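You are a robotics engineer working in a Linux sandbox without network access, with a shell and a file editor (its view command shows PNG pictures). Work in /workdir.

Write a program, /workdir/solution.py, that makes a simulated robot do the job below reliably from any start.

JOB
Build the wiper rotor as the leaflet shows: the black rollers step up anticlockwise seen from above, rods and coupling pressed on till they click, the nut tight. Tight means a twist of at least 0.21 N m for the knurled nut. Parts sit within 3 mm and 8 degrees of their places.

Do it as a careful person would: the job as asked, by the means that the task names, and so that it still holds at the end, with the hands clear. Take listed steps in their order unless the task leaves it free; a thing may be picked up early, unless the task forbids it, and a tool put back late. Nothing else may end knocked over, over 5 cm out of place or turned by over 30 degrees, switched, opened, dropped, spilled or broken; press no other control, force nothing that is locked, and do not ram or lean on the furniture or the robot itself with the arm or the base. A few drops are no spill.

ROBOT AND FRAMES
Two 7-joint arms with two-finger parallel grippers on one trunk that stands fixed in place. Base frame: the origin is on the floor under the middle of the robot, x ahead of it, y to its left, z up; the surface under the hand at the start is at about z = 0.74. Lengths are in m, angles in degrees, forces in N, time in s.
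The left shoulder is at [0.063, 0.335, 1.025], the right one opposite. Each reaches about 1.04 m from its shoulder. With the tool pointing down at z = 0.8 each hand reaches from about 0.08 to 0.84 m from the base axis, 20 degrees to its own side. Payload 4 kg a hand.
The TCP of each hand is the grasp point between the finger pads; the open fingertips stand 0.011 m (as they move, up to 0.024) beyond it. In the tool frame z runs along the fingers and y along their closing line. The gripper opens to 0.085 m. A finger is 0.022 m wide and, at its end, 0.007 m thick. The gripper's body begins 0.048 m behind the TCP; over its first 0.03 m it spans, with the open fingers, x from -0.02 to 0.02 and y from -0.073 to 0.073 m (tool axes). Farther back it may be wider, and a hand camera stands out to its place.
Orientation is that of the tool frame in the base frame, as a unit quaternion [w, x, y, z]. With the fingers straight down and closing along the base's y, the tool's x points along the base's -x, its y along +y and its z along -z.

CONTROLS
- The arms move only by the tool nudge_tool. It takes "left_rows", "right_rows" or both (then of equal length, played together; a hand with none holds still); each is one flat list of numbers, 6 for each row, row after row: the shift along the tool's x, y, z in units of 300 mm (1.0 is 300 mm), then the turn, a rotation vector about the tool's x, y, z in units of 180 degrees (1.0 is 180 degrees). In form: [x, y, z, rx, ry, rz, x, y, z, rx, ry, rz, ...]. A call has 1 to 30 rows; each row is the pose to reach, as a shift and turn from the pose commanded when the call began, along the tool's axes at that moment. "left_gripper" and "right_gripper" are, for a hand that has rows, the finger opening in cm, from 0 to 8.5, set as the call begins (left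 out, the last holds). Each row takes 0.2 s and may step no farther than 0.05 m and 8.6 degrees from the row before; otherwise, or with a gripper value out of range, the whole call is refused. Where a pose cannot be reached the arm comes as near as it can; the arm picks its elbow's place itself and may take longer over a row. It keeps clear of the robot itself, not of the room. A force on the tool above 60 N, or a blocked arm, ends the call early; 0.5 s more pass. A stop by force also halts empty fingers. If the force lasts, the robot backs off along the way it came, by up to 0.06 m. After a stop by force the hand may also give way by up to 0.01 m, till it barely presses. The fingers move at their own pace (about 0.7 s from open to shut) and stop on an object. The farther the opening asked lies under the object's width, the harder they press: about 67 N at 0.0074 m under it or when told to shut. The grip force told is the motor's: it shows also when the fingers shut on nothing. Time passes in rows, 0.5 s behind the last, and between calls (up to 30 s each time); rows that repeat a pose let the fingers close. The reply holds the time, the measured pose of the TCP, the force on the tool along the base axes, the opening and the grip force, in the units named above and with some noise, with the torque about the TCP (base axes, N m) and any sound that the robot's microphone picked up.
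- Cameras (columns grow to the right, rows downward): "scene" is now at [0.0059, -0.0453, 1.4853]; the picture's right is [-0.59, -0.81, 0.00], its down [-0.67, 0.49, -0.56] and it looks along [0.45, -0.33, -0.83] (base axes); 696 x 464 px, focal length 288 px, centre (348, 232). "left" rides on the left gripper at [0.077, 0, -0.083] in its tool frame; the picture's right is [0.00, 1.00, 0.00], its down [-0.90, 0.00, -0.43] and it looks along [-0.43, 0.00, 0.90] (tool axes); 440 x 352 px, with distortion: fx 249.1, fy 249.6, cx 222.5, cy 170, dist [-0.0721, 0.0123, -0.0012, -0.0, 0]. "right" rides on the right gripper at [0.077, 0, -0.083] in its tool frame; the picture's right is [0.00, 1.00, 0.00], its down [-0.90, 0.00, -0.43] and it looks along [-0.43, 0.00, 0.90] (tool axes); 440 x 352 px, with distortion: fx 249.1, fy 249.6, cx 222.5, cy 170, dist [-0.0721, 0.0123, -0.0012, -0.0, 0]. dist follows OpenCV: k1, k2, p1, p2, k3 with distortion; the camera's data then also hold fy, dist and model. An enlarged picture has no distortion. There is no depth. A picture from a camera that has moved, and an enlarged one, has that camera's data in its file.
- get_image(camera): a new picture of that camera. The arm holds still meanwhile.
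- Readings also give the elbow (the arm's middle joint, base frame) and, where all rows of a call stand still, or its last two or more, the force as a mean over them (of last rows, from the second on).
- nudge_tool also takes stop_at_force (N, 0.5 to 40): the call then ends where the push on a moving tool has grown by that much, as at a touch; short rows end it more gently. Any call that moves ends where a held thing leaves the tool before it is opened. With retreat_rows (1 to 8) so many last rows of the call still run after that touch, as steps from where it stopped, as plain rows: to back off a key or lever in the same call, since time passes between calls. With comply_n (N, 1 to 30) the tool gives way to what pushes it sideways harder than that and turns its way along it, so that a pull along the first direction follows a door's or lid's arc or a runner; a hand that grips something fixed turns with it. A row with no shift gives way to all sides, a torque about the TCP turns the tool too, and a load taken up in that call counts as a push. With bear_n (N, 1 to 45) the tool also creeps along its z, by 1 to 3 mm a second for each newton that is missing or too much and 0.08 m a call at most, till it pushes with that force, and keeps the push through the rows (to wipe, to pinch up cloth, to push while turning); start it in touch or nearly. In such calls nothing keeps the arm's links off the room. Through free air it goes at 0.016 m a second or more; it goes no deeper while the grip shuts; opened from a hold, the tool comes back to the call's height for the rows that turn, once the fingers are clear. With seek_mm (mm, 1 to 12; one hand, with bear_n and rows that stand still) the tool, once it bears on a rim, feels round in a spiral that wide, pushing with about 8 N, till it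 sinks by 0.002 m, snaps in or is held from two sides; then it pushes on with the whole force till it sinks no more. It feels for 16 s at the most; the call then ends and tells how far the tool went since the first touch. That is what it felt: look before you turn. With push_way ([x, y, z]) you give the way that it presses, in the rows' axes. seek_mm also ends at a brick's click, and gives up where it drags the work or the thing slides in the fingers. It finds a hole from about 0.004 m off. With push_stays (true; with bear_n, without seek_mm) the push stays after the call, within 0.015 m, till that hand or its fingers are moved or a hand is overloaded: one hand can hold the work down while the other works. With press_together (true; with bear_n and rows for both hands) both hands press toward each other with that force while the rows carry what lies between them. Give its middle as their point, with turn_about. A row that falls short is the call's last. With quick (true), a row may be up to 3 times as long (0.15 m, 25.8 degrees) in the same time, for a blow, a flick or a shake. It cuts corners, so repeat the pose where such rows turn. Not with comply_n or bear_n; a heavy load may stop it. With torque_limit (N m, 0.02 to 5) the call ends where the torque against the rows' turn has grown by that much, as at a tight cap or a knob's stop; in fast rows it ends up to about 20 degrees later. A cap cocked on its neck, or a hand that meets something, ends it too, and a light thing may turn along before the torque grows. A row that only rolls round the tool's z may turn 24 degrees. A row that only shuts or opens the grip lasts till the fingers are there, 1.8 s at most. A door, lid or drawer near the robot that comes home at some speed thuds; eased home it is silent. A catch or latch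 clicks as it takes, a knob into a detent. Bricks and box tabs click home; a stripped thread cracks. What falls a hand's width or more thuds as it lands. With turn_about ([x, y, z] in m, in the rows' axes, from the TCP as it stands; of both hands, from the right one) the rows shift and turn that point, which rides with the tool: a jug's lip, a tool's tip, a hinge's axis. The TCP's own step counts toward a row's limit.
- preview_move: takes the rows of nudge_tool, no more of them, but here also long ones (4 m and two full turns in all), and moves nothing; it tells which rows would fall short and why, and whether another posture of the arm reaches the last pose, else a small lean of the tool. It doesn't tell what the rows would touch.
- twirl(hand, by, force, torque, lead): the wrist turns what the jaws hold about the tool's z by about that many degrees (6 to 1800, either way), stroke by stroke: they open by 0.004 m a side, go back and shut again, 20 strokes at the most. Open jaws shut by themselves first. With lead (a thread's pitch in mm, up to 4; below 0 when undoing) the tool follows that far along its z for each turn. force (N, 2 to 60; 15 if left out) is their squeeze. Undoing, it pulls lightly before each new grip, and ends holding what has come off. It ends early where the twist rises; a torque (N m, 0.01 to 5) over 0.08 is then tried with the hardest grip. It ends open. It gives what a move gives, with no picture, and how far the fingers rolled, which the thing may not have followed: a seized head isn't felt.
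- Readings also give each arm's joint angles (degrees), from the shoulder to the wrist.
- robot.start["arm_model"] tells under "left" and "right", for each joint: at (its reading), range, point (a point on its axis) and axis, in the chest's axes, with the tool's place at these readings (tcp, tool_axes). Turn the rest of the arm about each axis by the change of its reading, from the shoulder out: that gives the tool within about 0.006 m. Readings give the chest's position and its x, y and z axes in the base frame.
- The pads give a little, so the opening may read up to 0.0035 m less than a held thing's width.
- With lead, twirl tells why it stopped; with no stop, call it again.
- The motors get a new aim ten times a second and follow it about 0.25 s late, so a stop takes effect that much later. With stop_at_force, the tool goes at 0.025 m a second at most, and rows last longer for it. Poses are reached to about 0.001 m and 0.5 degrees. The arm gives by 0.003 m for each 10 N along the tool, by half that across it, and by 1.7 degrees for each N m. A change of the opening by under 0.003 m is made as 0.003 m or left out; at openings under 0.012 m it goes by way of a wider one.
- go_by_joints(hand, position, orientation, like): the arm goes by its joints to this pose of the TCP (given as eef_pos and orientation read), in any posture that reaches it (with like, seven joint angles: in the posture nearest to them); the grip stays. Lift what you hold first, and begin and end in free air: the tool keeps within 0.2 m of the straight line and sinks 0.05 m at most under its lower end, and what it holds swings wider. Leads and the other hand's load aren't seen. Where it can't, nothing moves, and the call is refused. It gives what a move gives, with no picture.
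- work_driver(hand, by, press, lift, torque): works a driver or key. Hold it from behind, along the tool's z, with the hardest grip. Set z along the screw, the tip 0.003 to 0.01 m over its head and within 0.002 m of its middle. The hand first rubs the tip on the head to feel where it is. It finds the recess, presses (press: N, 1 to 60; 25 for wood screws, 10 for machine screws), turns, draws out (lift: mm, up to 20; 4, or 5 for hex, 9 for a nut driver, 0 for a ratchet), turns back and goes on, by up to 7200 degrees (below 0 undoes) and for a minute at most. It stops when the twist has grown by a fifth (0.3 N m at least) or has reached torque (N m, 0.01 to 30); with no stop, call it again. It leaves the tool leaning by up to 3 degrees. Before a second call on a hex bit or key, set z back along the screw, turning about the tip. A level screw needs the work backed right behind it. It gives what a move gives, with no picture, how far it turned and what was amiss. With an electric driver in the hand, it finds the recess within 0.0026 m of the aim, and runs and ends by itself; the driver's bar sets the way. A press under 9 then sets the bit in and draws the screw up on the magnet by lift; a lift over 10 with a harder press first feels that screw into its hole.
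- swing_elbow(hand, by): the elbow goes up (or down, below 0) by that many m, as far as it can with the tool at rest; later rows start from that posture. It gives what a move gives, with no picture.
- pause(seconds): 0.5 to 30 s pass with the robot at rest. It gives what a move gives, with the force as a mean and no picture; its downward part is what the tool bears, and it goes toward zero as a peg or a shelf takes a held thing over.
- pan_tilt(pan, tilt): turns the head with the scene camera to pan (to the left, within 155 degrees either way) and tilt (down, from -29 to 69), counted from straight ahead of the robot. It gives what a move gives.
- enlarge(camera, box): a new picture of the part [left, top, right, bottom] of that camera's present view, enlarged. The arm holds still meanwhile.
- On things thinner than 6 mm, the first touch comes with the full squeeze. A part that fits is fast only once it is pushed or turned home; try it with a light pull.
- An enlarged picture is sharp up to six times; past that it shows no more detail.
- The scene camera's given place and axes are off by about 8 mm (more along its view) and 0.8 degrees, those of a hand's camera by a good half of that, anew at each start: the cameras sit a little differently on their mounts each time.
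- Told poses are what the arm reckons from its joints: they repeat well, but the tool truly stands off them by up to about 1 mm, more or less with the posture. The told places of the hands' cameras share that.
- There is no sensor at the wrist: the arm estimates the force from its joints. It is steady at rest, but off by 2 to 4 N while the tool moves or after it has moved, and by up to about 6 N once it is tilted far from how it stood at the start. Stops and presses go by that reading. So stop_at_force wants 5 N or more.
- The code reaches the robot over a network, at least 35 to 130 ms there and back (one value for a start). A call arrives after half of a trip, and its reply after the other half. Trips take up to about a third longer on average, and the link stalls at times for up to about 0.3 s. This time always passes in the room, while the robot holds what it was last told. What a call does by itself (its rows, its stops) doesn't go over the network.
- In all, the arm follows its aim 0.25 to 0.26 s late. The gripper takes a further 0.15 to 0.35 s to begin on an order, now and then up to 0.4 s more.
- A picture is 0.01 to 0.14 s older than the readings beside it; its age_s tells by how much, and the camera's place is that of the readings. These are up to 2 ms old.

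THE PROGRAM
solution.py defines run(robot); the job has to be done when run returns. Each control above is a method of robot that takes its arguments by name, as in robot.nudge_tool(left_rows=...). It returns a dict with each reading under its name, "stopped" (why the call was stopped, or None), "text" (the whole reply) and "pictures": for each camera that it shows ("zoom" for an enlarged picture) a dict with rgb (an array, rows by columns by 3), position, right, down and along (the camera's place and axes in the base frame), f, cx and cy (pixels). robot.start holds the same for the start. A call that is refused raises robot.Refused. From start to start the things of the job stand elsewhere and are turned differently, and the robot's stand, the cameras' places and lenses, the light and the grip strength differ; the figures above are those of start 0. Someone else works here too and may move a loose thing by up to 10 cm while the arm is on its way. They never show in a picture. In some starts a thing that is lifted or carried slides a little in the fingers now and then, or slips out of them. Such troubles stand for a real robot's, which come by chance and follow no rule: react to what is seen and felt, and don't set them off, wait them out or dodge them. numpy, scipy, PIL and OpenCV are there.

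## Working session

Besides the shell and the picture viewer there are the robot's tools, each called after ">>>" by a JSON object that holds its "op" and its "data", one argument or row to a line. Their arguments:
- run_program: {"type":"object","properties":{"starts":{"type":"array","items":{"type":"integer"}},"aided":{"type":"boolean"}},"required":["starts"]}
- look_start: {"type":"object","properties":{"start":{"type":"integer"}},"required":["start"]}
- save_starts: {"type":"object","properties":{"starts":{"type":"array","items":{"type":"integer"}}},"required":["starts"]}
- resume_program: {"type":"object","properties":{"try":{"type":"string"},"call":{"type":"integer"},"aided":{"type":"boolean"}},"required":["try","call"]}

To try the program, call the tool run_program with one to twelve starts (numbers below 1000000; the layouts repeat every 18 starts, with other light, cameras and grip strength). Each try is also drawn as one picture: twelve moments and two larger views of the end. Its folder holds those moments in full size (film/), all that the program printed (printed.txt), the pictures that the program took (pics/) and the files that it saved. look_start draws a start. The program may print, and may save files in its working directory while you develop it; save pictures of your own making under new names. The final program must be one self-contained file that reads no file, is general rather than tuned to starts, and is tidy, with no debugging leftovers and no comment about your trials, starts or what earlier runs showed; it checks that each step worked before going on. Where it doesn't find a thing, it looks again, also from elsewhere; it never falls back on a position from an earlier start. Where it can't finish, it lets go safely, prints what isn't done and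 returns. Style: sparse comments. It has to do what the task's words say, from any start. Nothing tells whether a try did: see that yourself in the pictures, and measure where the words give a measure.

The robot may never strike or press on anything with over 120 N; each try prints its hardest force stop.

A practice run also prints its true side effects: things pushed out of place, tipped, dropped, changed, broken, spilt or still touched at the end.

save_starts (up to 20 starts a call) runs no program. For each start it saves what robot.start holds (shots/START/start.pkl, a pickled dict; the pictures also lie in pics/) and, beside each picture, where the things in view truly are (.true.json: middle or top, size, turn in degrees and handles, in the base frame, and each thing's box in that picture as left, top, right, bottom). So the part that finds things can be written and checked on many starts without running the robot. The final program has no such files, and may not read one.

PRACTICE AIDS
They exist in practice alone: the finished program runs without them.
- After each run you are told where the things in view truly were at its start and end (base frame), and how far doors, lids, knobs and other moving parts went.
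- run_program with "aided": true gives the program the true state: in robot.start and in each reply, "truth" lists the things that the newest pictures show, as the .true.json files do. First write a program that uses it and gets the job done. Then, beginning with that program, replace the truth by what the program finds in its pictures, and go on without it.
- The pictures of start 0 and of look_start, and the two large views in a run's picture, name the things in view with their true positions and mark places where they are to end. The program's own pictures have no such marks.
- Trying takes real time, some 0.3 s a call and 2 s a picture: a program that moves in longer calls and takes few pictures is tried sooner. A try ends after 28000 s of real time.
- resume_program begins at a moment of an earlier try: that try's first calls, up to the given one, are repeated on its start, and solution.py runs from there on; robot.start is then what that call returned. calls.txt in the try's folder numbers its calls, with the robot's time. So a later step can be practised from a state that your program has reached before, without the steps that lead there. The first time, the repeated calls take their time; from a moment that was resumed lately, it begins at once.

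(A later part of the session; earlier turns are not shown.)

```bash
cd /workdir; cat src/e_plan.py; sed -n 1,380p src/f_job.py
```

```text
# ---------------------------------------------------------------- planning

TILTS = (0, -6, 6, -12, 12, -18, 18, -25, 25, -32, 32)
LEANS = range(-60, 46, 5)       # the tilts for turning a fallen part
YAWS = range(0, 360, 10)
GAP = 14.0                      # how much wider than a part the fingers come down
CORNERS = np.array([(i, j, k) for i in (0, 1) for j in (0, 1) for k in (0, 1)])


def extent(R, boxes):
    """How far the boxes reach from the TCP towards -x, -y and -z."""
    return -(boxes[:, CORNERS, [0, 1, 2]].reshape(-1, 3) @ R.T).min(0)


def lowest(tool, boxes, cloud, margin):
    """The least height of the TCP over this spot at which the boxes clear the cloud."""
    near = cloud[np.linalg.norm(cloud[:, :2] - tool.p[:2], axis=1) < 140 + 300 * norm(tool.R[:2, 2])]
    q, d = tool.local(near)[:, None], 1e-9 - tool.R[2]
    a, b = (boxes[:, 0] - margin - q) / d, (boxes[:, 1] + margin - q) / d
    enter, leave = np.minimum(a, b).max(-1), np.maximum(a, b).min(-1)
    return tool.p[2] + leave[enter < leave].max(initial=-1000)


def strain(tool, spare):
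    """A cost for awkward postures; infinite unless the arm reaches them with that much to spare."""
    span, bend, roll, swivel = posture(tool)
    if min(span - 246, 730 - span, 2 * (bend - 11), 2 * (115.5 - bend), 168 - abs(roll), 88 - swivel) < spare:
        return np.inf
    x, y, _ = tool((0, 0, -WRIST_TO_TCP))
    cramped = max(0, y - 200) / 20 + max(0, 230 - x) / 8    # by the left arm and the trunk
    return max(0, span - 695, 290 - span) / 12 + max(0, bend - 100, 25 - bend) / 10 + 0.4 * (roll / 120) ** 4 + cramped


def within_reach(tool, spare=0):
    """The same TCP, with the tool leant as far as the arm needs; spare keeps the wrist from straightening out."""
    for _ in range(80):
        span, bend, _, swivel = posture(tool)
        way = 1 if span > 727 or bend > 114 else -1 if span < 249 or bend < 12 + spare or swivel > 87 - 2 * spare else 0
        if not way:
            break
        tool = Pose(tool.p, turn(way * heading(bearing(tool.p - SHOULDERS['right']) - 90)) @ tool.R)
    return tool


def outward(p):
    """The yaw at which the wrist's roll is in the middle of its range."""
    return bearing(p - SHOULDERS['right']) + 180


def sweep(start, goal):
    """Poses from start to goal; the wrist rolls the way that keeps it within its range."""
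    yaws = [bearing(pose.R[:, 1]) - 90 for pose in (start, goal)]
    leans = [tool_axes(yaw).T @ pose.R for yaw, pose in zip(yaws, (start, goal))]
    rolls = [wrap(yaw - outward(pose.p)) for yaw, pose in zip(yaws, (start, goal))]
    change = turn_of(leans[0].T @ leans[1])
    count = 2 + int(max(norm(goal.p - start.p) / 15, abs(rolls[1] - rolls[0]) / 5, norm(change) / 4))
    poses = []
    for t in np.linspace(0, 1, count):
        p, roll = start.p + t * (goal.p - start.p), rolls[0] + t * (rolls[1] - rolls[0])
        poses.append(Pose(p, tool_axes(outward(p) + roll) @ leans[0] @ turn(t * change)))
    return poses


def taut(heights):
    """The lowest arch that lies on or above all the heights."""
    out = np.array(heights, float)
    for i in range(len(out)):
        for j in range(i + 2, len(out)):
            out[i:j + 1] = np.maximum(out[i:j + 1], np.linspace(heights[i], heights[j], j - i + 1))
    return out


def route(start, goal, boxes, cloud, wall, floor):
    """Poses from over the start to over the goal that pass above everything."""
    poses = sweep(start, goal)
    heights = np.linspace(max(floor, start.p[2]), max(floor, goal.p[2]), len(poses))
    spares = [0] + [9] * (len(poses) - 2) + [0]
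    for _ in range(5):
        poses = [within_reach(Pose((*pose.p[:2], z), pose.R), spare) for pose, z, spare in zip(poses, heights, spares)]
        poses = [pose.shifted((0, max(0, wall + extent(pose.R, boxes)[1] - pose.p[1]), 0)) for pose in poses]
        needed = vec(*[max(lowest(pose, boxes, cloud, 18), BENCH + 50 + extent(pose.R, boxes)[2]) for pose in poses])
        if (needed < heights + 1).all():
            return poses
        heights = taut(np.maximum(heights, needed))
    raise Trouble('there is no clear way for the hand')


def longest_leg(hand, poses, boxes, cloud, wall, floor):
    """The index of a pose far along the route that one even turn of the joints reaches clear of everything."""
    def clear(pose):
        _, side, under = extent(pose.R, boxes)
        return pose.p[1] - side > wall - 5 \
            and pose.p[2] > max(floor - 10, BENCH + 41 + under, lowest(pose, boxes, cloud, 9))

    last = len(poses) - 1
    while last:
        angles = hand.chain.solve(poses[last])
        if abs(angles[0] - hand.joints[0]) < 75 and all(map(clear, hand.chain.swing(hand.joints, angles)[1:-1])):
            break
        last = last * 2 // 3
    return last


def grasp_pose(kind, foot, yaw, tilt, pinch=None):
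    """The tool as it grips a part that stands at foot; a low part is taken near the pads' lower corner."""
    R, slope = tool_axes(yaw, tilt), abs(np.sin(np.radians(tilt)))
    aside = np.clip(tilt / 2.5, -8, 8) * (kind in (RING, SPIDER, DISH) and not pinch)
    touch = foot + UP * ((pinch or kind.pinch) + (11 - abs(aside)) * slope)
    return Pose(touch - R @ (aside, 0, tip_reach(kind.width)), R)


def fallen_grasp(part, yaw, tilt):
    kind = part.kind
    half = (kind.width if part.rest == 90 else kind.height) / 2
    middle = part.pose(100 * UP) if kind is ROD else part.middle
    return grasp_pose(kind, middle - half * UP, yaw, tilt, max(0.5, half - 10))


def open_boxes(width, gap=GAP):
    """The room that the gripper takes as it opens or shuts round a part that wide."""
    return np.concatenate([gripper_boxes(width + gap), gripper_boxes(width)[7:9]])


def any_grips(part):
    """Every way to take hold of a part, as (cost, tool pose, gap, its pose once the pads have squared it)."""
    kind, axis, floor = part.kind, part.pose.R[:, 2], part.points[:, 2].min() + 0.5
    if abs(axis[2]) > 0.98:
        ways = [(part.middle + (kind.height / 2 - 4) * UP, yaw, 0) for yaw in range(0, 360, 6)]
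    else:
        sides = (0, 180) if kind is ROD or part.askew else (0, 90, 180, 270)
        ways = [(part.middle + along * axis, bearing(axis) + side + skew, skew) for side in sides
                for along in (range(-56, 57, 14) if kind is ROD else [0]) for skew in (0, -10, 10, -20, 20)]
    grips = []
    for spot, yaw, skew in ways:
        pose = upright(spot, skew) * part.pose.shifted(-spot)
        width = kind.width_at(Pose(R=tool_axes(yaw).T) * pose)
        for tilt, aside in product(range(-45, 46, 5), (0, -7, 7)):
            R = tool_axes(yaw, tilt)
            room = spot[2] - floor - 11 * abs(R[2, 0]) - aside * R[2, 0]
            depth = min(5 if width == kind.width else 10, room / -R[2, 2])
            if depth > 1:
                cost = abs(tilt) / 15 + abs(aside) / 7 + abs(skew) / 5 + norm((spot - part.middle)[:2]) / 40
                grips.append((cost, Pose(spot - R @ (aside, 0, tip_reach(width) - depth), R), 9 + abs(skew) / 2, pose))
    return sorted(grips, key=price)


def landings(kind, grip, rest):
    """Ways to let go of a part held at grip so that it settles in that rest: (cost, tool pose over the origin)."""
    half, across = (kind.width / 2, kind.height / 2) if rest == 90 else (kind.height / 2, kind.width / 2)
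    out = []
    for tilt in LEANS:
        R = tool_axes(0, tilt)
        part = Part(kind, Pose(R=R) * grip)
        height = max(-part.pose(kind.hull)[:, 2].min(), extent(R, open_boxes(kind.width_at(grip)))[2] + 0.5)
        off, fall = abs(part.pose.lean - rest), height + part.middle[2] - half
        if off <= max(2.6, np.degrees(np.arctan2(across, half)) - 22) and fall < 10:
            out.append((off / 12 + fall / 4 + abs(tilt) / 15, Pose(height * UP - part.middle * (1, 1, 0), R)))
    return sorted(out, key=price)


def distance(points, cloud):
    """How far each point is from the cloud, seen from above."""
    return cKDTree(cloud[:, :2]).query(points[:, :2])[0]

# ---------------------------------------------------------------- the job

HOVER = 22.0
DRAG = 30.0
TIGHT = 0.21
TRIM_SPREAD = vec(3.5, 3.5, 9, 0.5, 0.5, 0.5)
SCANS = [[(320, -170), (470, -170), (620, -170)],
         [(600, 30), (450, 30), (300, 30), (300, -330), (450, -330), (600, -330)]]


class Seat:
    """A place on the rotor: where the part's foot ends, and the height at which it first engages."""

    def __init__(self, name, kind, foot, entry):
        self.name, self.kind, self.foot, self.entry = name, kind, foot, entry
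        self.rise = entry - foot[2]


def seats():
    """All the seats, in the leaflet's order; the sockets are counted anticlockwise."""
    rod_top = ROD_FOOT + ROD.height
    out = [Seat(f'guide rod {name}', ROD, s + ROD_FOOT * UP, SOCKET_TOP) for name, s in zip('ABC', SOCKETS)]
    out += [Seat(f'thrust ring on rod {name}', RING, s + SOCKET_TOP * UP, rod_top) for name, s in zip('ABC', SOCKETS)]
    stacks = [SOCKET_TOP + RING.height] * 3
    for layer in range(3):
        for k, (name, s) in enumerate(zip('ABC', SOCKETS)):
            kind = BLACK if k == layer else WHITE
            out.append(Seat(f'{kind.label} in layer {layer + 1} of rod {name}', kind, s + stacks[k] * UP, rod_top))
            stacks[k] += kind.height
    height = SHOULDER
    for kind in (SPIDER, DISH, NUT):
        out.append(Seat(kind.label, kind, height * UP, SHAFT_TOP))
        height += kind.height
    return out + [Seat(COUPLING.label, COUPLING, COUPLING_FOOT * UP, SHAFT_TOP)]


class Strokes:
    """Turns the nut clockwise in strokes; between them the fingers go back open."""

    def __init__(self, job, seat):
        self.job, self.hand, self.seat = job, job.hand, seat
        self.tilt, self.first, self.length = job.plan_strokes(seat)
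        self.foot, self.turned = job.rotor(seat.foot), 0.0

    def pose(self, push=0.0):
        height = max(0.0, RUN_DOWN - self.job.wound) * THREAD_PITCH / 360
        return grasp_pose(NUT, self.foot + (height - push) * UP, self.first - self.turned, self.tilt)

    def follow(self, rows, **options):
        if self.hand.play(rows, onward=True, **options):
            raise Trouble('a stroke on the nut was cut short')

    def release(self):
        for _ in range(2):
            if self.hand.opening < NUT.width + 6:
                self.follow([self.pose()] * 3, grip=NUT.width + 10)

    def take(self):
        self.release()
        self.foot, self.turned = self.job.rotor(self.seat.foot), 0.0
        self.follow(eased(sweep(self.hand.aim, self.pose())))
        self.hand.grip(0)
        if abs(self.hand.opening - NUT.width) > 4:
            self.hand.grip(NUT.width + 10)
            raise Trouble('the fingers did not close on the nut')

    def turn(self, by, push):
        """Turns on, aiming push mm too low so as to bear down; returns the twist that is felt."""
        if not 0 < self.turned <= self.length - by + 0.1:
            self.take()
        rows, count = [], int(np.ceil(by / 8))
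        for _ in range(count):
            self.turned += by / count
            self.job.wound += by / count
            rows.append(self.pose(push))
        self.follow(rows)
        return self.hand.torque[2]


class Job:
    def __init__(self, robot):
        self.robot = robot
        self.hand, self.spare = Hand(robot, 'right'), Hand(robot, 'left')
        self.rotor = self.rack = self.leaflet = None
        self.held = None      # its pose is in the tool's frame
        self.parts, self.fitted = [], []
        self.done = 0
        self.slot = None      # where the last rod stood
        self.lost = None      # the spot over which a part last slipped out
        self.upset = False    # whether anything may have fallen over
        self.missed = []      # tool poses that did not work out
        self.bumps = []       # where the fingertips came down on something unknown
        self.wound = 0.0      # how far the nut has been turned

    # -- what is where

    def built(self, without=None):
        shapes = [seat.kind.shape.at(*seat.foot) for seat in self.fitted if seat is not without]
        return sum(shapes, DISC + BOSSES + SHAFT)

    def screens(self, without=None):
        out = [(self.built(without), self.rotor)] if self.rotor else []
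        out += [(RACK, self.rack)] if self.rack else []
        return out + ([(self.held.kind.shape, self.hand.tool * self.held.pose)] if self.held else [])

    def cloud(self, without=None):
        out = [np.zeros((0, 3))] + self.bumps + [part.points for part in self.parts if part is not without]
        if self.rotor:
            out.append(self.rotor(self.built().tops()))
        if self.rack:
            out += [self.rack(RACK.tops()), self.rack(LOGGER), self.leaflet(LEAFLET)]
        return np.vstack(out)

    def wall(self):
        return self.rack.p[1] + WALL if self.rack else -480.0

    def boxes(self, grip=None):
        """The room that the hand takes with what it holds, now and at the opening grip."""
        boxes = gripper_boxes(self.hand.opening)
        if grip:
            boxes = np.concatenate([boxes, gripper_boxes(grip)[7:]])
        if self.held:
            points = self.held.pose(self.held.kind.hull)
            boxes = np.concatenate([boxes, [(points.min(0), points.max(0))]])
        return boxes

    def left_over(self, kind):
        return kind.count - sum(seat.kind is kind for seat in self.fitted) - bool(self.held and self.held.kind is kind)

    # -- getting about

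    def above_shaft(self, tool):
        least = BENCH + SHAFT_TOP + 14 + extent(tool.R, gripper_boxes(self.hand.opening))[2]
        return tool.shifted(UP * max(0.0, least - tool.p[2]))

    def travel(self, goal, grip=None, high=False):
        """Up, over everything and down; if high, the whole way lies above the shaft, wherever the rotor may be now."""
        hand = self.hand
        room = self.boxes(grip), self.cloud(), self.wall(), self.above_shaft(goal).p[2] if high else 0
        first, *poses = route(hand.tool, goal, *room)
        stopped = None
        if norm(first.p - hand.tool.p) > 3 or abs((grip or hand.opening) - hand.opening) > 3:
            stopped = hand.go(first, 0.8, grip=grip)
        while poses and not stopped:
            last = longest_leg(hand, poses, *room)
            try:
                stopped = hand.jump(poses[last])
            except self.robot.Refused:
                last = min(last, 5)
                stopped = hand.play(eased([hand.tool] + poses[:last + 1], 0.8))
                hand.raise_elbow(self.wall())
            del poses[:last + 1]
        if not stopped and (norm(goal.p - hand.tool.p) > 6 or norm(turn_of(goal.R.T @ hand.tool.R)) > 2):
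            stopped = hand.go(goal, 0.8)
        if stopped:
            raise Trouble('the move was cut short')
        if norm(hand.tool.p - goal.p) > 8 or norm(turn_of(goal.R.T @ hand.tool.R)) > 8:
            self.missed.append(goal)
            raise Trouble('the hand fell short of its goal')

    def carry(self, goal):
        """Keeps the held part low over the mat until it is near the rotor."""
        away = (self.hand.tool.p - self.rotor.p) * (1, 1, 0)
        height = 50 + extent(goal.R, self.boxes())[2]
        low = Pose(self.rotor.p + away * min(1, 215 / norm(away)) + height * UP, goal.R)
        cost, short = self.crowding(low, self.boxes(), self.cloud(), 0)
        if cost < np.inf and not short and self.hand.tool.p[2] < low.p[2] + 20:
            self.travel(low)
        self.travel(goal, high=True)

    def lift(self, height):
        self.hand.go(within_reach(self.hand.tool.shifted(height * UP)), 0.5)

    def crowding(self, tool, boxes, cloud, rise, spare=3):
        """The cost of a tool pose that is reached from rise above, and how far short of it the hand has to stop."""
        cost = strain(tool, spare) + strain(tool.shifted(rise * UP), spare)
        if cost == np.inf or tool.p[1] - extent(tool.R, boxes)[1] < self.wall() + spare - 3:
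            return np.inf, 0.0
        cost += sum(8 for pose in self.missed if norm(pose.p - tool.p) < 120 and norm(pose.R - tool.R) < 0.6)
        short, roomy = (max(0.0, lowest(tool, boxes, cloud, margin) - tool.p[2]) for margin in (3, 9))
        return cost + short / 25 + min(roomy - short, 25) / 10, short

    def viewpoint(self, target, distance, roll, tilt):
        """A tool pose above the shaft's height from which the camera looks at target, or None."""
        R = tool_axes(outward(target) + roll, tilt)
        tool = within_reach(self.above_shaft(Pose(target - distance * R @ MOUNT.R[:, 2] - R @ MOUNT.p, R)))
        cost, short = self.crowding(tool, self.boxes(), self.cloud(), 0)
        return tool if cost < 7 and not short else None

    # -- looking round

    def survey(self, spots):
        views = []
        for x, y in spots:
            self.travel(within_reach(Pose((x, y, BENCH + 380), tool_axes(180, -8))), None if self.held else 85)
            views += [self.hand.snap(box) for box in ([0, 0, 250, 200], [190, 0, 440, 200])]
        return views

    def find_rotor(self, views):
        support, pose = max((sight_rotor(view, self.built()) for view in views), key=lambda f: f[0])
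        if support > 0.5:
            self.rotor = upright(pose.p, self.rotor.yaw + wrap(pose.yaw - self.rotor.yaw, 120)) if self.rotor else pose
        return support > 0.5

    def find_rack(self, views):
        score, pose = max((sight_rack(view) for view in views), key=lambda f: f[0])
        if score > 0.55:
            self.rack, self.leaflet = pose, sight_leaflet(views, pose)
        return score > 0.55

    def measure_rotor(self, play, turns, least=0.5):
        """The rotor's pose as seen from where the hand is, or None; play is how far the camera may be off."""
        built, screens = self.built(), self.screens()[1:]
        view = self.hand.look(self.rotor(DISC.tops()), 8 + 3 * play)
        ray, step = self.rotor.p - view.eye.p, 0.7 + play / 10
        shifts = np.vstack([level_grid(5 + 2 * play, step) + 3 * k * ray / norm(ray) for k in range(1 - play, play)])
        for yaws in turns:
            pose = view.search(built, [self.rotor * upright((0, 0, 0), yaw) for yaw in yaws], shifts, step, screens)
            pose = fit([view], built, pose, (3, 3, play, 0, 0, 2), screens=screens)
            if view.support(built, pose, screens) > least and view.support(marks(built), pose, screens) > 0.4:
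                return view, pose
        return None

    def see_rotor(self, play=1):
        sighting = self.measure_rotor(play, ([0], range(-30, 31, 2)))
        if sighting:
            return sighting
        if self.find_rotor([self.hand.snap([0, 0, *FRAME])]) or any(self.find_rotor(self.survey(s)) for s in SCANS):
            raise Trouble('the rotor is not where it was')
        raise GiveUp('the rotor cannot be found')

    def take_stock(self, views):
        """Lists the loose parts that stand on the mat; returns whether all were seen."""
        kinds = [kind for kind in LOOSE if self.left_over(kind)]
        sightings = [(part, view) for view in views for part in sight_parts(view, kinds) if self.on_mat(part)]
        self.parts = [part for part in self.parts if part.kind is ROD and not part.rest]
        for part in sorted(distinct(sightings, self.screens()), key=lambda p: -p.merit):
            if self.upset or self.missing(part.kind, 0) > 0:
                self.parts.append(part)
        return not any(self.missing(kind) > 0 for kind in kinds)

    def on_mat(self, part):
        return self.leaflet.local(part.middle)[:2].min() < 0

    def missing(self, kind, merit=0.57):
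        return self.left_over(kind) - sum(part.kind is kind and part.merit > merit for part in self.parts)

    def look_round(self):
        """Finds the rotor and the loose parts anew; what may have fallen is looked at closely."""
        known, views = [part for part in self.parts if not part.rest], []
        for spots in SCANS:
            views += self.survey(spots)
            self.find_rotor(views)
            if self.take_stock(views) and not self.upset:
                return
        seen, self.parts = self.parts, []
        for part in seen:
            stayed = any(old.kind is part.kind and norm(old.middle - part.middle) < 8 for old in known)
            if part.merit > 0.57 and (stayed or not self.upset) or part.kind is SPIDER:
                self.parts.append(part)
        if self.missing(ROD) > 0 and self.sighted(ROD, upright(self.slot), self.screens()):
            self.enter(Part(ROD, upright(self.slot)))
        for kind in [ROD] + LOOSE:
            if self.missing(kind) > 0 and kind.body:
                self.search(kind, views, [part for part in seen if part.kind is kind and part not in self.parts])

    def enter(self, part):
        if part and all(norm(part.middle - other.middle) > 12 for other in self.parts):
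            self.parts.append(part)

    def guesses(self, kind, views, standing):
        """Whatever looks like a missing part of this kind, the likeliest first."""
        def doubt(part):
            at = self.rack.local(part.middle)
            outside = ((at < WORK_AREA[0]) | (at > WORK_AREA[1])).any()
            return 0.4 * outside + 0.5 * (abs(at[1] - TAPE) < 12 and kind.colour is YELLOW)

        screens = self.screens() + [part.screen for part in self.parts]
        fallen = [(p, view) for view in views for p in sight_fallen(view, kind, screens) if self.on_mat(p)]
        found = distinct(fallen, screens * (kind is not ROD))
        if kind is not ROD:
            found += [p for view in views for p in blotches(view, kind, screens) if self.on_mat(p) and not doubt(p)]
        elif self.lost is not None:
            found.append(Part(ROD, upright(self.lost), 0.6))
        return sorted(found + standing, key=lambda part: doubt(part) - part.merit)

    def search(self, kind, views, standing):
        tried = []
        for guess in self.guesses(kind, views, standing):
            if self.missing(kind) > 0 and len(tried) < 8 and all(norm(guess.middle - p) > 20 for p in tried):
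                part = self.examine(guess)
                tried.append((part or guess).middle)
                self.enter(part)
        for part in standing:
            if self.missing(kind, 0) > 0 and not (kind.keyed and self.upset):
                self.enter(part)

    def examine(self, part):
        """The part as it rests, from close looks from several sides, of which one may be blocked; or None."""
        screens, views, rolls = self.screens() + [p.screen for p in self.parts if p is not part], [], []
        for roll in (0, -70, 70, -35, 35, -110, 110, -145, 145):
            places = [self.viewpoint(part.middle, 250, roll, tilt) for tilt in (10, -5, -25)]
            places = [p for p in places if p and not screened(screens, part.middle[None], p(MOUNT.p))[0]]
            if places and len(views) < 3 and all(abs(roll - other) > 60 for other in rolls):
                self.travel(places[0], high=True)
                views.append(self.hand.look(part.points, 25))
                rolls.append(roll)
        for unhidden in [views] * bool(views) + list(combinations(views, 2)) * (len(views) > 2):
            found = identify(unhidden, part, screens)
            if found:
                return Part(part.kind, found.pose)
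        return None

    def sighted(self, kind, pose, screens, rise=0):
        """Whether such a part stands at pose, or up to rise higher; it is looked for from several sides if need be."""
        shape = kind.shape
        if kind not in (ROD, COUPLING):
            shape = Shape(shape.rims[:2], cores=shape.walls + shape.cores)
        tops = pose(circle(0, 0, kind.height + rise + 1, kind.width / 2, 12)[0])
        places = [self.hand.tool] * (norm((self.hand.tool.p - pose.p)[:2]) < 70)
        places += [self.viewpoint(tops.mean(0), 230, roll, -5) for roll in (0, -50, -100, 50, 100, -140)]
        for place in [p for p in places if p and screened(screens, tops, p(MOUNT.p)).mean() < 0.45][:3]:
            if place is not self.hand.tool:
                self.travel(place, high=True)
            view = self.hand.look(tops, 16 + rise)
            near = view.search(shape, [pose], np.arange(rise + 1)[:, None] * UP, 1, screens)
            found = fit([view], shape, near, (0.7, 0.7, 3, 0, 0, 0), screens=screens)
            level = abs(found.p[2] - near.p[2]) < 6
            if level and view.support(shape, found, screens) > 0.55 and has_colour(view, kind, found):
                return True
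        return False

    def calibrate(self):
        """Finds how the camera sits on its mount from pictures of the rotor's disc."""
        sightings = []
        for roll, tilt in ((-100, -20), (-50, 8), (0, -28), (50, 8), (100, -20),
                           (20, -10), (-30, -15), (-70, 0), (-130, 0)):
            goal = self.viewpoint(self.rotor.p + 12 * UP, 320, roll, tilt)
            if goal and len(sightings) < 5:
                self.travel(goal, high=True)
                sightings.append(self.see_rotor(8))
        if len(sightings) < 2:
            raise GiveUp('the rotor is out of reach')
        views, poses = zip(*sightings)

        def misfit(x):
            gaps = [view.told.varied(x[:6])(view.eye.local(pose.p)) - x[6:] for view, pose in zip(views, poses)]
            return np.r_[2 * np.ravel(gaps), x[:6] / TRIM_SPREAD, x[8] - BENCH]

        x = least_squares(misfit, np.r_[np.zeros(6), self.rotor.p]).x
        rotor, trim = fit(views, self.built(), upright(x[6:], poses[0].yaw), (5, 5, 1, 0, 0, 3),
                          trim=x[:6], trim_spread=TRIM_SPREAD)
        if min(view.support(self.built(), rotor, slack=1.5) for view in views) < 0.6:
            self.rotor = poses[-1]
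            raise Trouble('the pictures of the rotor do not agree')
        self.rotor, self.hand.trim = rotor, trim
        self.hand.find_mount(views)

    def prepare(self):
        self.spare.go(Pose((400, 400, BENCH + 380), tool_axes(30)))
        home = Pose((430, -170, BENCH + 380), tool_axes(190, -8))
        try:
            self.hand.jump(home)
        except self.robot.Refused:
            self.travel(home, high=True)
        views = []
        for spots in SCANS:
            views += self.survey(spots)
            if self.find_rotor(views) and self.find_rack(views):
                break
        else:
            raise GiveUp('the rotor or the rod rack cannot be found')
        self.parts = [Part(ROD, upright(self.rack(slot))) for slot in RACK_SLOTS]
        first = self.rotor
        self.insist('calibrating the camera', self.calibrate)
        for view in views:
            view.eye = view.told.varied(self.hand.trim)
        self.find_rack(views)
        self.parts = [Part(ROD, upright(self.rack(slot))) for slot in RACK_SLOTS]
```

```bash
cd /workdir; sed -n 381,906p src/f_job.py
```

```text
        self.slot = self.parts[0].pose.p
        if norm(self.rotor.p - first.p) > 20 or not self.take_stock(views):
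            self.look_round()

    # -- choosing grips

    def seated(self, seat, yaw, grip, rise=0.0):
        return self.rotor * upright(seat.foot + rise * UP, yaw) * grip.inverse()

    def placing(self, grip, seat, cloud, spare=3):
        """For a part held at grip: the cost of the best way onto its seat, its yaw there and how far it slides."""
        kind = seat.kind
        boxes, built = gripper_boxes(kind.width + 10), self.built()
        rise = seat.rise + HOVER
        heights = (seat.rise + 2, rise + kind.height / 2, rise + kind.height, kind.height + 2)
        watched = np.vstack([circle(*(seat.foot + z * UP), 9, 4)[0] for z in heights])
        options = [(np.inf, 0, 0.0)]
        for yaw in range(0, 360, 120 if kind is SPIDER else 10 if spare else 5):
            tool = self.seated(seat, yaw, grip)
            cost, short = self.crowding(tool, boxes, cloud, rise, spare)
            if cost < np.inf and tool.lean > 137 and short <= kind.slide * (1 if spare else 1.1):
                eye = self.rotor.local(tool(MOUNT.p)) + rise * UP
                cost += 10 * built.hides(watched, eye).mean()
                if kind is ROD:
                    cost += 0.6 * (1 - np.cos(np.radians(bearing(eye - seat.foot) - bearing(seat.foot))))
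                options.append((cost, yaw, short))
        return min(options)

    def plan_strokes(self, seat):
        """The tilt, first yaw and length of the strokes that turn the nut."""
        foot, boxes, cloud = self.rotor(seat.foot), gripper_boxes(NUT.width + 10), self.cloud()
        yaws, options = outward(foot) + np.arange(150, -151, -10), [(np.inf, 0, 0, 0)]
        for tilt in TILTS[:9]:
            costs = [self.crowding(grasp_pose(NUT, foot, yaw, tilt), boxes, cloud, 35) for yaw in yaws]
            costs = [np.inf if short else cost for cost, short in costs]
            options += [(max(costs[i:i + n + 1]) + abs(tilt) / 6 + 36 / n, tilt, yaws[i], 10 * n)
                        for n in (4, 6, 8, 10, 12) for i in range(len(yaws) - n)]
        if min(options)[0] == np.inf:
            raise GiveUp('there is no room to turn the nut')
        return min(options)[1:]

    def choose_grasp(self, part, seat):
        """The cost and tool pose of the grip that best suits both the part's place and its seat."""
        kind, cloud, built = part.kind, self.cloud(without=part), self.built()
        boxes, top = open_boxes(kind.width), self.rotor.local(part.pose.p + kind.height * UP)[None]
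        best = (np.inf, None)
        for tilt in TILTS:
            onward = None
            for yaw in YAWS if abs(tilt) / 12 < best[0] else ():
                tool = grasp_pose(kind, part.pose.p, yaw, tilt)
                cost, short = self.crowding(tool, boxes, cloud, 55)
                cost += abs(tilt) / 12 + 0.1 * (tilt > 0)
                if short > 0 or cost >= best[0]:
                    continue
                cost += 3 * built.hides(top, self.rotor.local(tool(MOUNT.p) + 45 * UP))[0]
                if onward is None or kind is SPIDER:
                    onward = self.placing(tool.inverse() * part.pose, seat, cloud)[0]
                best = min(best, (cost + onward, tool), key=price)
        return best

    def choose_turn(self, part, seat):
        """For a fallen part: the cost and tool pose of a grip that lets it be turned a quarter, and its pose."""
        kind, cloud, options = part.kind, self.cloud(without=part), [(np.inf, None, None)]
        for way in [part] if kind.keyed else [part, part.reversed()]:
            for yaw in bearing(way.pose.R[:, 2]) + vec(0, 180) if part.rest == 90 else range(0, 360, 20):
                for tilt in LEANS:
                    tool = fallen_grasp(way, yaw, tilt)
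                    cost, short = self.crowding(tool, open_boxes(kind.width), cloud, 55)
                    if cost == np.inf or short:
                        continue
                    grip, onward = tool.inverse() * way.pose, np.inf
                    if kind is not ROD:
                        onward = min([c for c, _ in landings(kind, grip, part.rest - 90)], default=np.inf)
                    elif tilt < -45 and grip.R[0, 2] < 0:
                        onward = min(self.placing(grip, seat, cloud)[0], 10 if self.choose_slot(grip) else np.inf)
                    options.append((cost + abs(tilt) / 15 + onward, tool, way.pose))
        return min(options, key=price)

    def choose_shift(self, part):
        """The tool pose, gap and part's pose of the best grip that gets at the part, if narrowly; or None."""
        cloud, best = self.cloud(without=part), (np.inf, None)
        for first, tool, gap, pose in any_grips(part):
            if first < best[0]:
                boxes = open_boxes(part.kind.width_at(tool.inverse() * pose), gap) + [[1.5], [-1.5]]
                cost, short = self.crowding(tool, boxes, cloud, 55)
                best = min(best, (np.inf if short else first + cost, (tool, gap, pose)), key=price)
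        return best[1]

    def choose_drag(self, part):
        """The tool poses between which the shut fingertips, set on the part's top, draw it into the open; or None."""
        points, cloud, best = part.points, self.cloud(without=part), (np.inf, None)
        top = points[points[:, 2] > points[:, 2].max() - 1].mean(0)
        beside = cloud[cloud[:, 2] > points[:, 2].min() + 4]
        boxes = gripper_boxes(0) + [[2], [-2]]

        def room(way):
            path = part.middle + np.linspace(5, DRAG, 6)[:, None] * way
            return np.minimum(distance(path, beside), path[:, 1] - self.wall() + 10).mean()

        way = max(map(heading, YAWS), key=room)
        for ahead, side, tilt, yaw in product((0, 0.3 * part.kind.width), (0, -20, 20), range(-45, 46, 15), YAWS):
            R, cost = tool_axes(yaw, tilt) @ turn([side, 0, 0]), ahead + abs(side) / 10 + abs(tilt) / 30
            start = Pose(top + ahead * way - R @ (11 * np.sign(tilt), 7 * np.sign(side), tip_reach(0)), R)
            path = start, start.shifted(DRAG * way)
            for tool in path:
                more, short = self.crowding(tool, boxes, cloud, 30, spare=0) if cost < best[0] else (0, 0)
                cost += np.inf if short else more
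            best = min(best, (cost, path), key=price)
        return best[1]

    def choose_landing(self, rest):
        """The tool pose that leaves the held part on a free spot in that rest, handy for the next grip; or None."""
        kind, grip, cloud = self.held.kind, self.held.pose, self.cloud()
        boxes, spots = open_boxes(kind.width_at(grip)), self.rack(SPOTS)
        room = distance(spots, cloud) - kind.width / 2
        costs = np.linalg.norm(spots - self.hand.tool.p, axis=1) / 200 + np.maximum(0, 60 - room) / 20
        best = (np.inf, None)
        for first, landing in landings(kind, grip, rest)[:3]:
            for i in np.argsort(costs):
                for yaw in range(0, 360, 20) if room[i] > 20 and first + costs[i] < best[0] else ():
                    tool = upright(spots[i], yaw) * landing
                    part = Part(kind, tool * grip)
                    cost, short = self.crowding(tool, boxes, cloud, 55)
                    cost += first + costs[i]
                    if short or cost >= best[0] or distance(part.points, cloud).min() < 20:
                        continue
                    if rest:
                        way = bearing(part.pose.R[:, 2])
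                        grips = [(way, -55)] + [(way + 180, 30)] * (kind is not ROD)
                        onward = [self.crowding(fallen_grasp(part, *g), boxes, cloud, 55) for g in grips]
                        cost += min([c for c, short in onward if not short], default=20)
                    best = min(best, (cost, tool), key=price)
        return best[1]

    def choose_press(self, seat):
        """The tool pose, as upright as may be, with the shut fingertips on top of the fitted part."""
        top, cloud, options = self.rotor(seat.foot + seat.kind.height * UP), self.cloud(), []
        for tilt, yaw in product(TILTS, YAWS):
            R = tool_axes(yaw, tilt)
            tool = Pose(top - R @ (11 * np.sign(tilt) * (seat.kind is COUPLING), 0, tip_reach(0)), R)
            cost, short = self.crowding(tool.shifted(10 * UP), gripper_boxes(0), cloud, 10, spare=0)
            options.append((cost + short + abs(tilt) / 6 + norm(R - self.hand.tool.R), tool))
        return min(options, key=price)[1]

    def choose_slot(self, grip):
        """The tool pose that stands a rod held at grip back in the rack, or None."""
        tools, cloud = [upright(self.slot, yaw) * grip.inverse() for yaw in YAWS], self.cloud()
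        costs = [self.crowding(tool, open_boxes(ROD.width), cloud, 55) for tool in tools]
        costs = [np.inf if short or grip.lean < 137 else cost for cost, short in costs]
        return tools[np.argmin(costs)] if min(costs) < np.inf else None

    # -- picking

    def fetch(self, seat):
        """Picks up a part for the seat; one that has fallen over or is hemmed in is seen to first."""
        looked = False
        for _ in range(10):
            parts = sorted((p for p in self.parts if p.kind is seat.kind), key=lambda p: norm(p.pose.p - self.rotor.p))
            best = (np.inf,)
            for part in parts:
                if part.standing and best[0] > 6:
                    best = min(best, (*self.choose_grasp(part, seat), part), key=price)
            if best[0] < np.inf:
                return self.pick(best[2], best[1])
            if not any(self.make_room(part) if part.standing else self.turn_over(part, seat) for part in parts):
                if looked:
                    break
                self.look_round()
                looked = True
            if self.held:
                return
        raise Trouble(f'no {seat.kind.label} is to be had')

    def review(self, part):
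        """Takes a close look at a listed part; returns its new entry, or None if it isn't there."""
        found = self.examine(part)
        self.parts.remove(part)
        self.parts += [found] * bool(found)
        return found

    def turn_over(self, fallen, seat):
        """Turns a fallen part a quarter towards standing (a rod stays in the hand); returns whether it could."""
        part = self.review(fallen)
        if not part or part.standing:
            return bool(part)
        cost, tool, pose = self.choose_turn(part, seat)
        if cost == np.inf or part.askew:
            return self.make_room(part)
        part.pose = pose
        self.pick(part, tool)
        if part.kind is not ROD:
            self.put_down((part.rest - 90, part.rest))
        return True

    def make_room(self, part):
        """Moves the part, or else a neighbour that hems it in, to a freer spot; returns whether any could be moved."""
        def apart(other):
            return -1 if other is part else distance(other.points, part.points).min()

        for other in sorted((p for p in self.parts if apart(p) < 60 and (p.kind is not ROD or p.rest)), key=apart):
            other = other if other is part or other.standing else self.review(other)
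            grip = other and self.choose_shift(other)
            if grip:
                tool, gap, other.pose = grip
                self.pick(other, tool, gap)
                self.put_down((90,) if other.kind is ROD else (0, 90, 180))
                return True
        return (part.kind is not ROD or part.rest) and self.drag(part)

    def drag(self, part):
        """Draws a part that cannot be gripped out from where it is; returns whether there is a way to."""
        hand, path = self.hand, self.choose_drag(part)
        if not path:
            return False
        start, end = path
        hand.grip(0)
        self.travel(start.shifted(30 * UP))
        hand.go(start.shifted(-9 * UP), stop_at_force=6)
        press = (max(hand.tool.p[2], start.p[2]) - 4 - start.p[2]) * UP
        hand.play(eased([hand.tool, start.shifted(press), end.shifted(press)], 0.15))
        self.lift(40)
        part.pose, self.upset, self.bumps = part.pose.shifted(0.7 * (end.p - start.p)), True, []
        self.review(part)
        return True

    def pick(self, part, tool, gap=GAP):
        """Takes the part with the tool at about that pose, and lifts it."""
        hand, kind = self.hand, part.kind
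        width = kind.width_at(tool.inverse() * part.pose)
        depth = part.points[:, 2].max() - tool((0, 0, tip_reach(width)))[2]
        self.travel(tool.shifted(UP * (depth + 25)), grip=width + gap)
        if part.standing:
            tool = tool.shifted(self.pinpoint(part))
            hand.go(tool.shifted(UP * (depth + 5)))
        hand.go(tool, stop_at_force=9)
        if hand.tool.p[2] < tool.p[2] + 2.5:
            hand.grip(0)
        else:
            half = hand.opening / 2 + 4
            self.bumps += [hand.tool((0, y, tip_reach(hand.opening) - 3)) for y in (-half, half)]
        self.parts.remove(part)
        if not width - 4.5 < hand.opening < width + 2.5:
            hand.grip(width + gap)
            self.lift(50)
            self.parts += [part] * (kind is ROD and part.standing)
            self.missed.append(tool)
            self.upset = True
            self.look_round()
            raise Trouble(f'the fingers did not get hold of the {kind.label}')
        hand.heard, self.bumps, grip = '', [], hand.tool.inverse() * part.pose
        self.held = Part(kind, grip.shifted((0, -grip(kind.height / 2 * UP)[1], 0)), merit=part.standing)
        self.lift(45 if kind is ROD else 25)
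        self.confirm_hold()

    def pinpoint(self, part):
        """Measures a standing part from close above; returns how far off it was thought to be."""
        kind, shape, before = part.kind, part.kind.shape, part.pose
        screens, tops = self.screens(), before(shape.tops())
        view = self.hand.look(np.vstack([tops, tops - min(60, kind.height) * UP]), 16)
        pose = view.search(shape, [upright(before.p, before.yaw)], level_grid(10, 0.7), 0.7, screens)
        pose = fit([view], shape, pose, (2, 2, 0.7, 0, 0, 4), screens=screens)
        if view.support(shape, pose, screens) < (0.58 if has_colour(view, kind, pose) else 0.8):
            self.parts.remove(part)
            self.look_round()
            raise Trouble(f'the {kind.label} is not where it was')
        part.pose = pose if kind is SPIDER else upright(pose.p, self.hand.tool.yaw + 180)
        if kind is ROD:
            self.slot = pose.p
        return pose.p - before.p

    def put_down(self, rests=(0, 90, 180)):
        """Leaves the held part on a free spot, in the first of the rests that the grip allows."""
        hand, kind = self.hand, self.held.kind
        for rest in rests:
            racked = kind is ROD and rest == 0
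            tool = self.choose_slot(self.held.pose) if racked else self.choose_landing(rest)
            if tool:
                break
        else:
            raise GiveUp(f'there is no place for the {kind.label}')
        self.travel(tool.shifted(UP * (25 + RACK_TOP * racked)))
        hand.go(tool, stop_at_force=6)
        if racked and hand.tool.p[2] > tool.p[2] + 15:
            hand.bear(8, seek_mm=4)
        self.confirm_hold()
        left = Part(kind, hand.tool * self.held.pose)
        yaw = bearing(left.pose.R[:, 2]) if rest else left.pose.yaw
        hand.let_go(kind.width_at(self.held.pose) + GAP)
        self.held, self.upset = None, True
        self.parts.append(Part(kind, kind.at_rest(vec(*left.middle[:2], BENCH), yaw, rest)))
        self.lift(50)

    def holding(self):
        return self.hand.opening > self.held.kind.width_at(self.held.pose) - 5

    def confirm_hold(self):
        if not self.holding():
            raise Trouble(f'the {self.held.kind.label} has left the fingers')

    def see_held(self, widely=False):
        """Measures how the part sits in the fingers; returns how well the picture bears that out."""
        kind, shape = self.held.kind, self.held.kind.shape
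        view = self.hand.look((self.hand.tool * self.held.pose)(kind.hull), 22 if widely else 12)
        last = view.tool * self.held.pose
        spread = (2, 2, 2, 3, 3, 4) if kind is SPIDER else (2, 0.5, 2, 0.5, 3, 0)
        pose = fit([view], shape, last, spread)
        if widely:
            pivot, needed = view.tool((0, 0, 12)), view.support(shape, pose) + 0.05
            turned = [Pose(pivot, turn(a * view.tool.R[:, 1])) * last.shifted(-pivot) for a in np.arange(-24, 25, 1.5)]
            for across in (0, -4, 4):
                shifts = grid(last.R[:, 2], view.tool.R[:, 1], 24, 1, 0.5) + across * view.tool.R[:, 0]
                other = fit([view], shape, view.search(shape, turned, shifts, 0.7), spread)
                if view.support(shape, other) > needed:
                    pose, needed = other, view.support(shape, other) + 0.05
        support = view.support(shape, pose)
        if support > (0.45 if widely else 0.72):
            self.held.pose = view.tool.inverse() * pose
        return support

    def inspect(self):
        """Measures the held part beside the rotor, with the mat behind it."""
        tool = self.hand.tool
        asides = [within_reach(tool.shifted(120 * heading(bearing(tool.R[:, 1]) + a))) for a in (0, 180, -40, 220)]
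        for aside in sorted(asides, key=lambda t: round(self.crowding(t, self.boxes(), self.cloud(), 0)[0] / 3, 0))[:2]:
            self.travel(aside, high=True)
            if self.see_held(widely=True) > 0.45:
                return
        raise Trouble(f'the {self.held.kind.label} cannot be made out in the fingers')

    # -- fitting

    def gap(self, seat):
        """How far the held part's foot is above its seat."""
        return self.rotor.local(self.hand.tool(self.held.pose.p))[2] - seat.foot[2]

    def line_up(self, seat):
        """Brings the held part to just above where it engages; returns its yaw there and how far it will slide."""
        inspected = False
        for _ in range(5):
            cost, yaw, short = self.placing(self.held.pose, seat, self.cloud(), spare=0)
            if cost == np.inf:
                self.put_down()
                raise Trouble(f'the {seat.kind.label} cannot be fitted with this grip')
            planned = self.seated(seat, yaw, self.held.pose, seat.rise + HOVER)
            self.carry(within_reach(self.above_shaft(planned)))
            self.rotor = self.see_rotor()[1]
            if not inspected and (self.held.merit < 1 or self.see_held() <= 0.72):
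                self.inspect()
                inspected = True
                continue
            change = planned.inverse() * self.seated(seat, yaw, self.held.pose, seat.rise + HOVER)
            if norm(change.p) < 5 and norm(turn_of(change.R)) < 3:
                goal = self.seated(seat, yaw, self.held.pose, seat.rise + 4)
                self.hand.play(eased([self.hand.tool, goal.shifted(12 * UP), goal], 0.5))
                self.confirm_hold()
                return yaw, short
        raise Trouble(f'the {seat.kind.label} keeps shifting in the fingers')

    def insert(self, seat):
        """Lowers the held part onto the rotor; rods and coupling are pressed till they click."""
        hand, kind = self.hand, seat.kind
        yaw, short = self.line_up(seat)
        self.held.merit = 0
        goal = self.seated(seat, yaw, self.held.pose, short or -4)
        engaged = max(short + 3, {ROD: 8, SPIDER: 7, NUT: 14, COUPLING: 10}.get(kind, seat.rise - 12))
        for _ in range(2):
            if self.gap(seat) > engaged:
                hand.go(goal, stop_at_force=7)
        if kind is COUPLING:
            self.press(kind, 10)
        if self.gap(seat) > engaged:
            hand.bear(8, seek_mm=4)
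        self.confirm_hold()
        if self.gap(seat) > engaged:
            hand.unload()
            self.lift(seat.rise + HOVER + 10 - self.gap(seat))
            raise Trouble(f'the {kind.label} did not go on')
        if kind is ROD:
            self.press_home(kind)
        hand.let_go(kind.width + 10)
        self.held = None
        self.fitted.append(seat)

    def press(self, kind, force):
        """Bears down; the coupling, which jams under a plain push, is twisted to and fro meanwhile."""
        twists = (-6, -12, -6, 0, 6, 12, 6, 0) * (kind is COUPLING)
        self.hand.bear(force, [upright(self.rotor.p, a) * self.hand.tool.shifted(-self.rotor.p) for a in twists])

    def press_home(self, kind):
        """Presses harder and harder, unless the fingers slide; returns whether it clicked."""
        start = self.hand.tool.p[2]
        for force in (14, 19, 25, 31, 38, 44):
            if not self.clicked() and self.hand.tool.p[2] > start - (7 if self.held else 14):
                self.press(kind, force)
        return self.clicked()

    def clicked(self):
        return 'snap' in self.hand.heard or 'click' in self.hand.heard

    def press_top(self, seat):
        """Presses on the part's top with the shut fingertips, which cannot slip as the pads may."""
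        hand, kind = self.hand, seat.kind
        touch = self.choose_press(seat)
        self.withdraw()
        hand.grip(0)
        self.travel(touch.shifted(20 * UP))
        hand.go(touch, stop_at_force=7)
        clicked = self.press_home(kind)
        hand.unload()
        self.lift(30)
        hand.grip(kind.width + 20)
        if not clicked:
            raise Trouble(f'the {kind.label} did not click')

    def rotor_spin(self):
        """How far the rotor has been turned clockwise since it was last measured."""
        before, sighting = self.rotor, self.measure_rotor(1, [range(-30, 5, 2)], 0.62)
        if sighting:
            self.rotor = sighting[1]
        return wrap(before.yaw - self.rotor.yaw)

    def tighten(self, seat):
        """Turns the nut till it takes the rotor, pressed onto the mat, along or the pads slip on it."""
        self.withdraw()
        strokes = Strokes(self, seat)
        self.travel(strokes.pose(-35), grip=NUT.width + 10)
        self.rotor, self.hand.aim = self.see_rotor()[1], self.hand.tool
        idle, twists, dragging, twist = [], [], [], 0.0
        while self.wound + strokes.length < RUN_DOWN - 250:
            idle.append(strokes.turn(strokes.length, 2))
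            if self.rotor_spin() > 20:
                break
        while twist < 1.2 * TIGHT and self.wound < RUN_DOWN + 1500 and len(dragging) < 8:
            twists.append(strokes.turn(10, min(6 + 1.5 * len(dragging), 12)) - np.median(idle or [0]))
            if self.rotor_spin() > 3:
                dragging.append(twists[-1])
            twist = max(np.mean(dragging[-3:]) if len(dragging) > 1 else 0,
                        np.mean(twists[-6:]) if len(twists) > 5 else 0)
        strokes.release()
        strokes.follow(eased([self.hand.aim, strokes.pose(-12)]))
        if twist < TIGHT:
            raise GiveUp('the nut does not come tight')
        print(f'The nut took a twist of about {twist:.2f} N m.')

    def withdraw(self):
        if self.hand.gripping:
            self.hand.let_go(self.hand.opening + 10)
        fingers = gripper_boxes(self.hand.opening)[7:11]
        fingers[:, 0, 1] = fingers[:, 0, 1].min()
        self.lift(max(25.0, lowest(self.hand.tool, fingers, self.cloud(), 8) - self.hand.tool.p[2]))

    def check(self, seat):
        if self.sighted(seat.kind, self.rotor * upright(seat.foot), self.screens(without=seat)):
            return
        self.fitted.remove(seat)
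        self.upset = True
        self.look_round()
        if self.missing(seat.kind) <= 0:
            raise Trouble(f'the {seat.kind.label} is not on its seat')
        print(f'{seat.name}: it went on, but cannot be made out')
        self.fitted.append(seat)

    def trace_loss(self, seat):
        """Finds a part that has slipped out; over its seat it may have slid into place."""
        kind, pose = seat.kind, self.rotor * upright(seat.foot)
        self.lost = vec(*self.hand.tool(self.held.pose.p)[:2], BENCH)
        self.held, self.upset = None, True
        self.hand.grip(kind.width + 10)
        if norm((self.lost - pose.p)[:2]) < 40:
            self.fitted.append(seat)
            self.withdraw()
            if self.sighted(kind, pose, self.screens(without=seat), {ROD: 6, NUT: 14, COUPLING: 6}.get(kind, 0)):
                return
            self.fitted.remove(seat)
        self.look_round()

    def fit_part(self, seat):
        if self.held and not self.holding():
            self.trace_loss(seat)
        if seat not in self.fitted:
            if not self.held:
                self.fetch(seat)
            self.insert(seat)
        if seat.kind is NUT:
            self.tighten(seat)
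        if seat.kind in (ROD, COUPLING) and not self.clicked():
            self.press_top(seat)
        self.withdraw()
        self.check(seat)

    # -- the whole job

    def insist(self, name, step, *arguments):
        for _ in range(10):
            try:
                return step(*arguments)
            except (Trouble, self.robot.Refused) as trouble:
                print(f'{name}: {trouble}')
        raise GiveUp(f'{name} keeps failing')

    def stand_back(self):
        """Puts down whatever is held and takes the hand out of the way."""
        if self.held and self.holding():
            self.put_down()
        self.held = None
        self.withdraw()
        self.travel(within_reach(self.above_shaft(self.hand.tool).shifted(60 * UP)), grip=85)

    def build(self):
        self.prepare()
        for seat in seats():
            self.insist(seat.name, self.fit_part, seat)
            self.done += 1


def run(robot):
    job = Job(robot)
    try:
        job.build()
        print('The rotor is built.')
    except Exception as reason:
        print(f'Stopped: {reason}. Not done:', ', '.join(seat.name for seat in seats()[job.done:]))
    try:
        job.stand_back()
    except Exception as reason:
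        print(f'The hand stays where it is: {reason}.')
```

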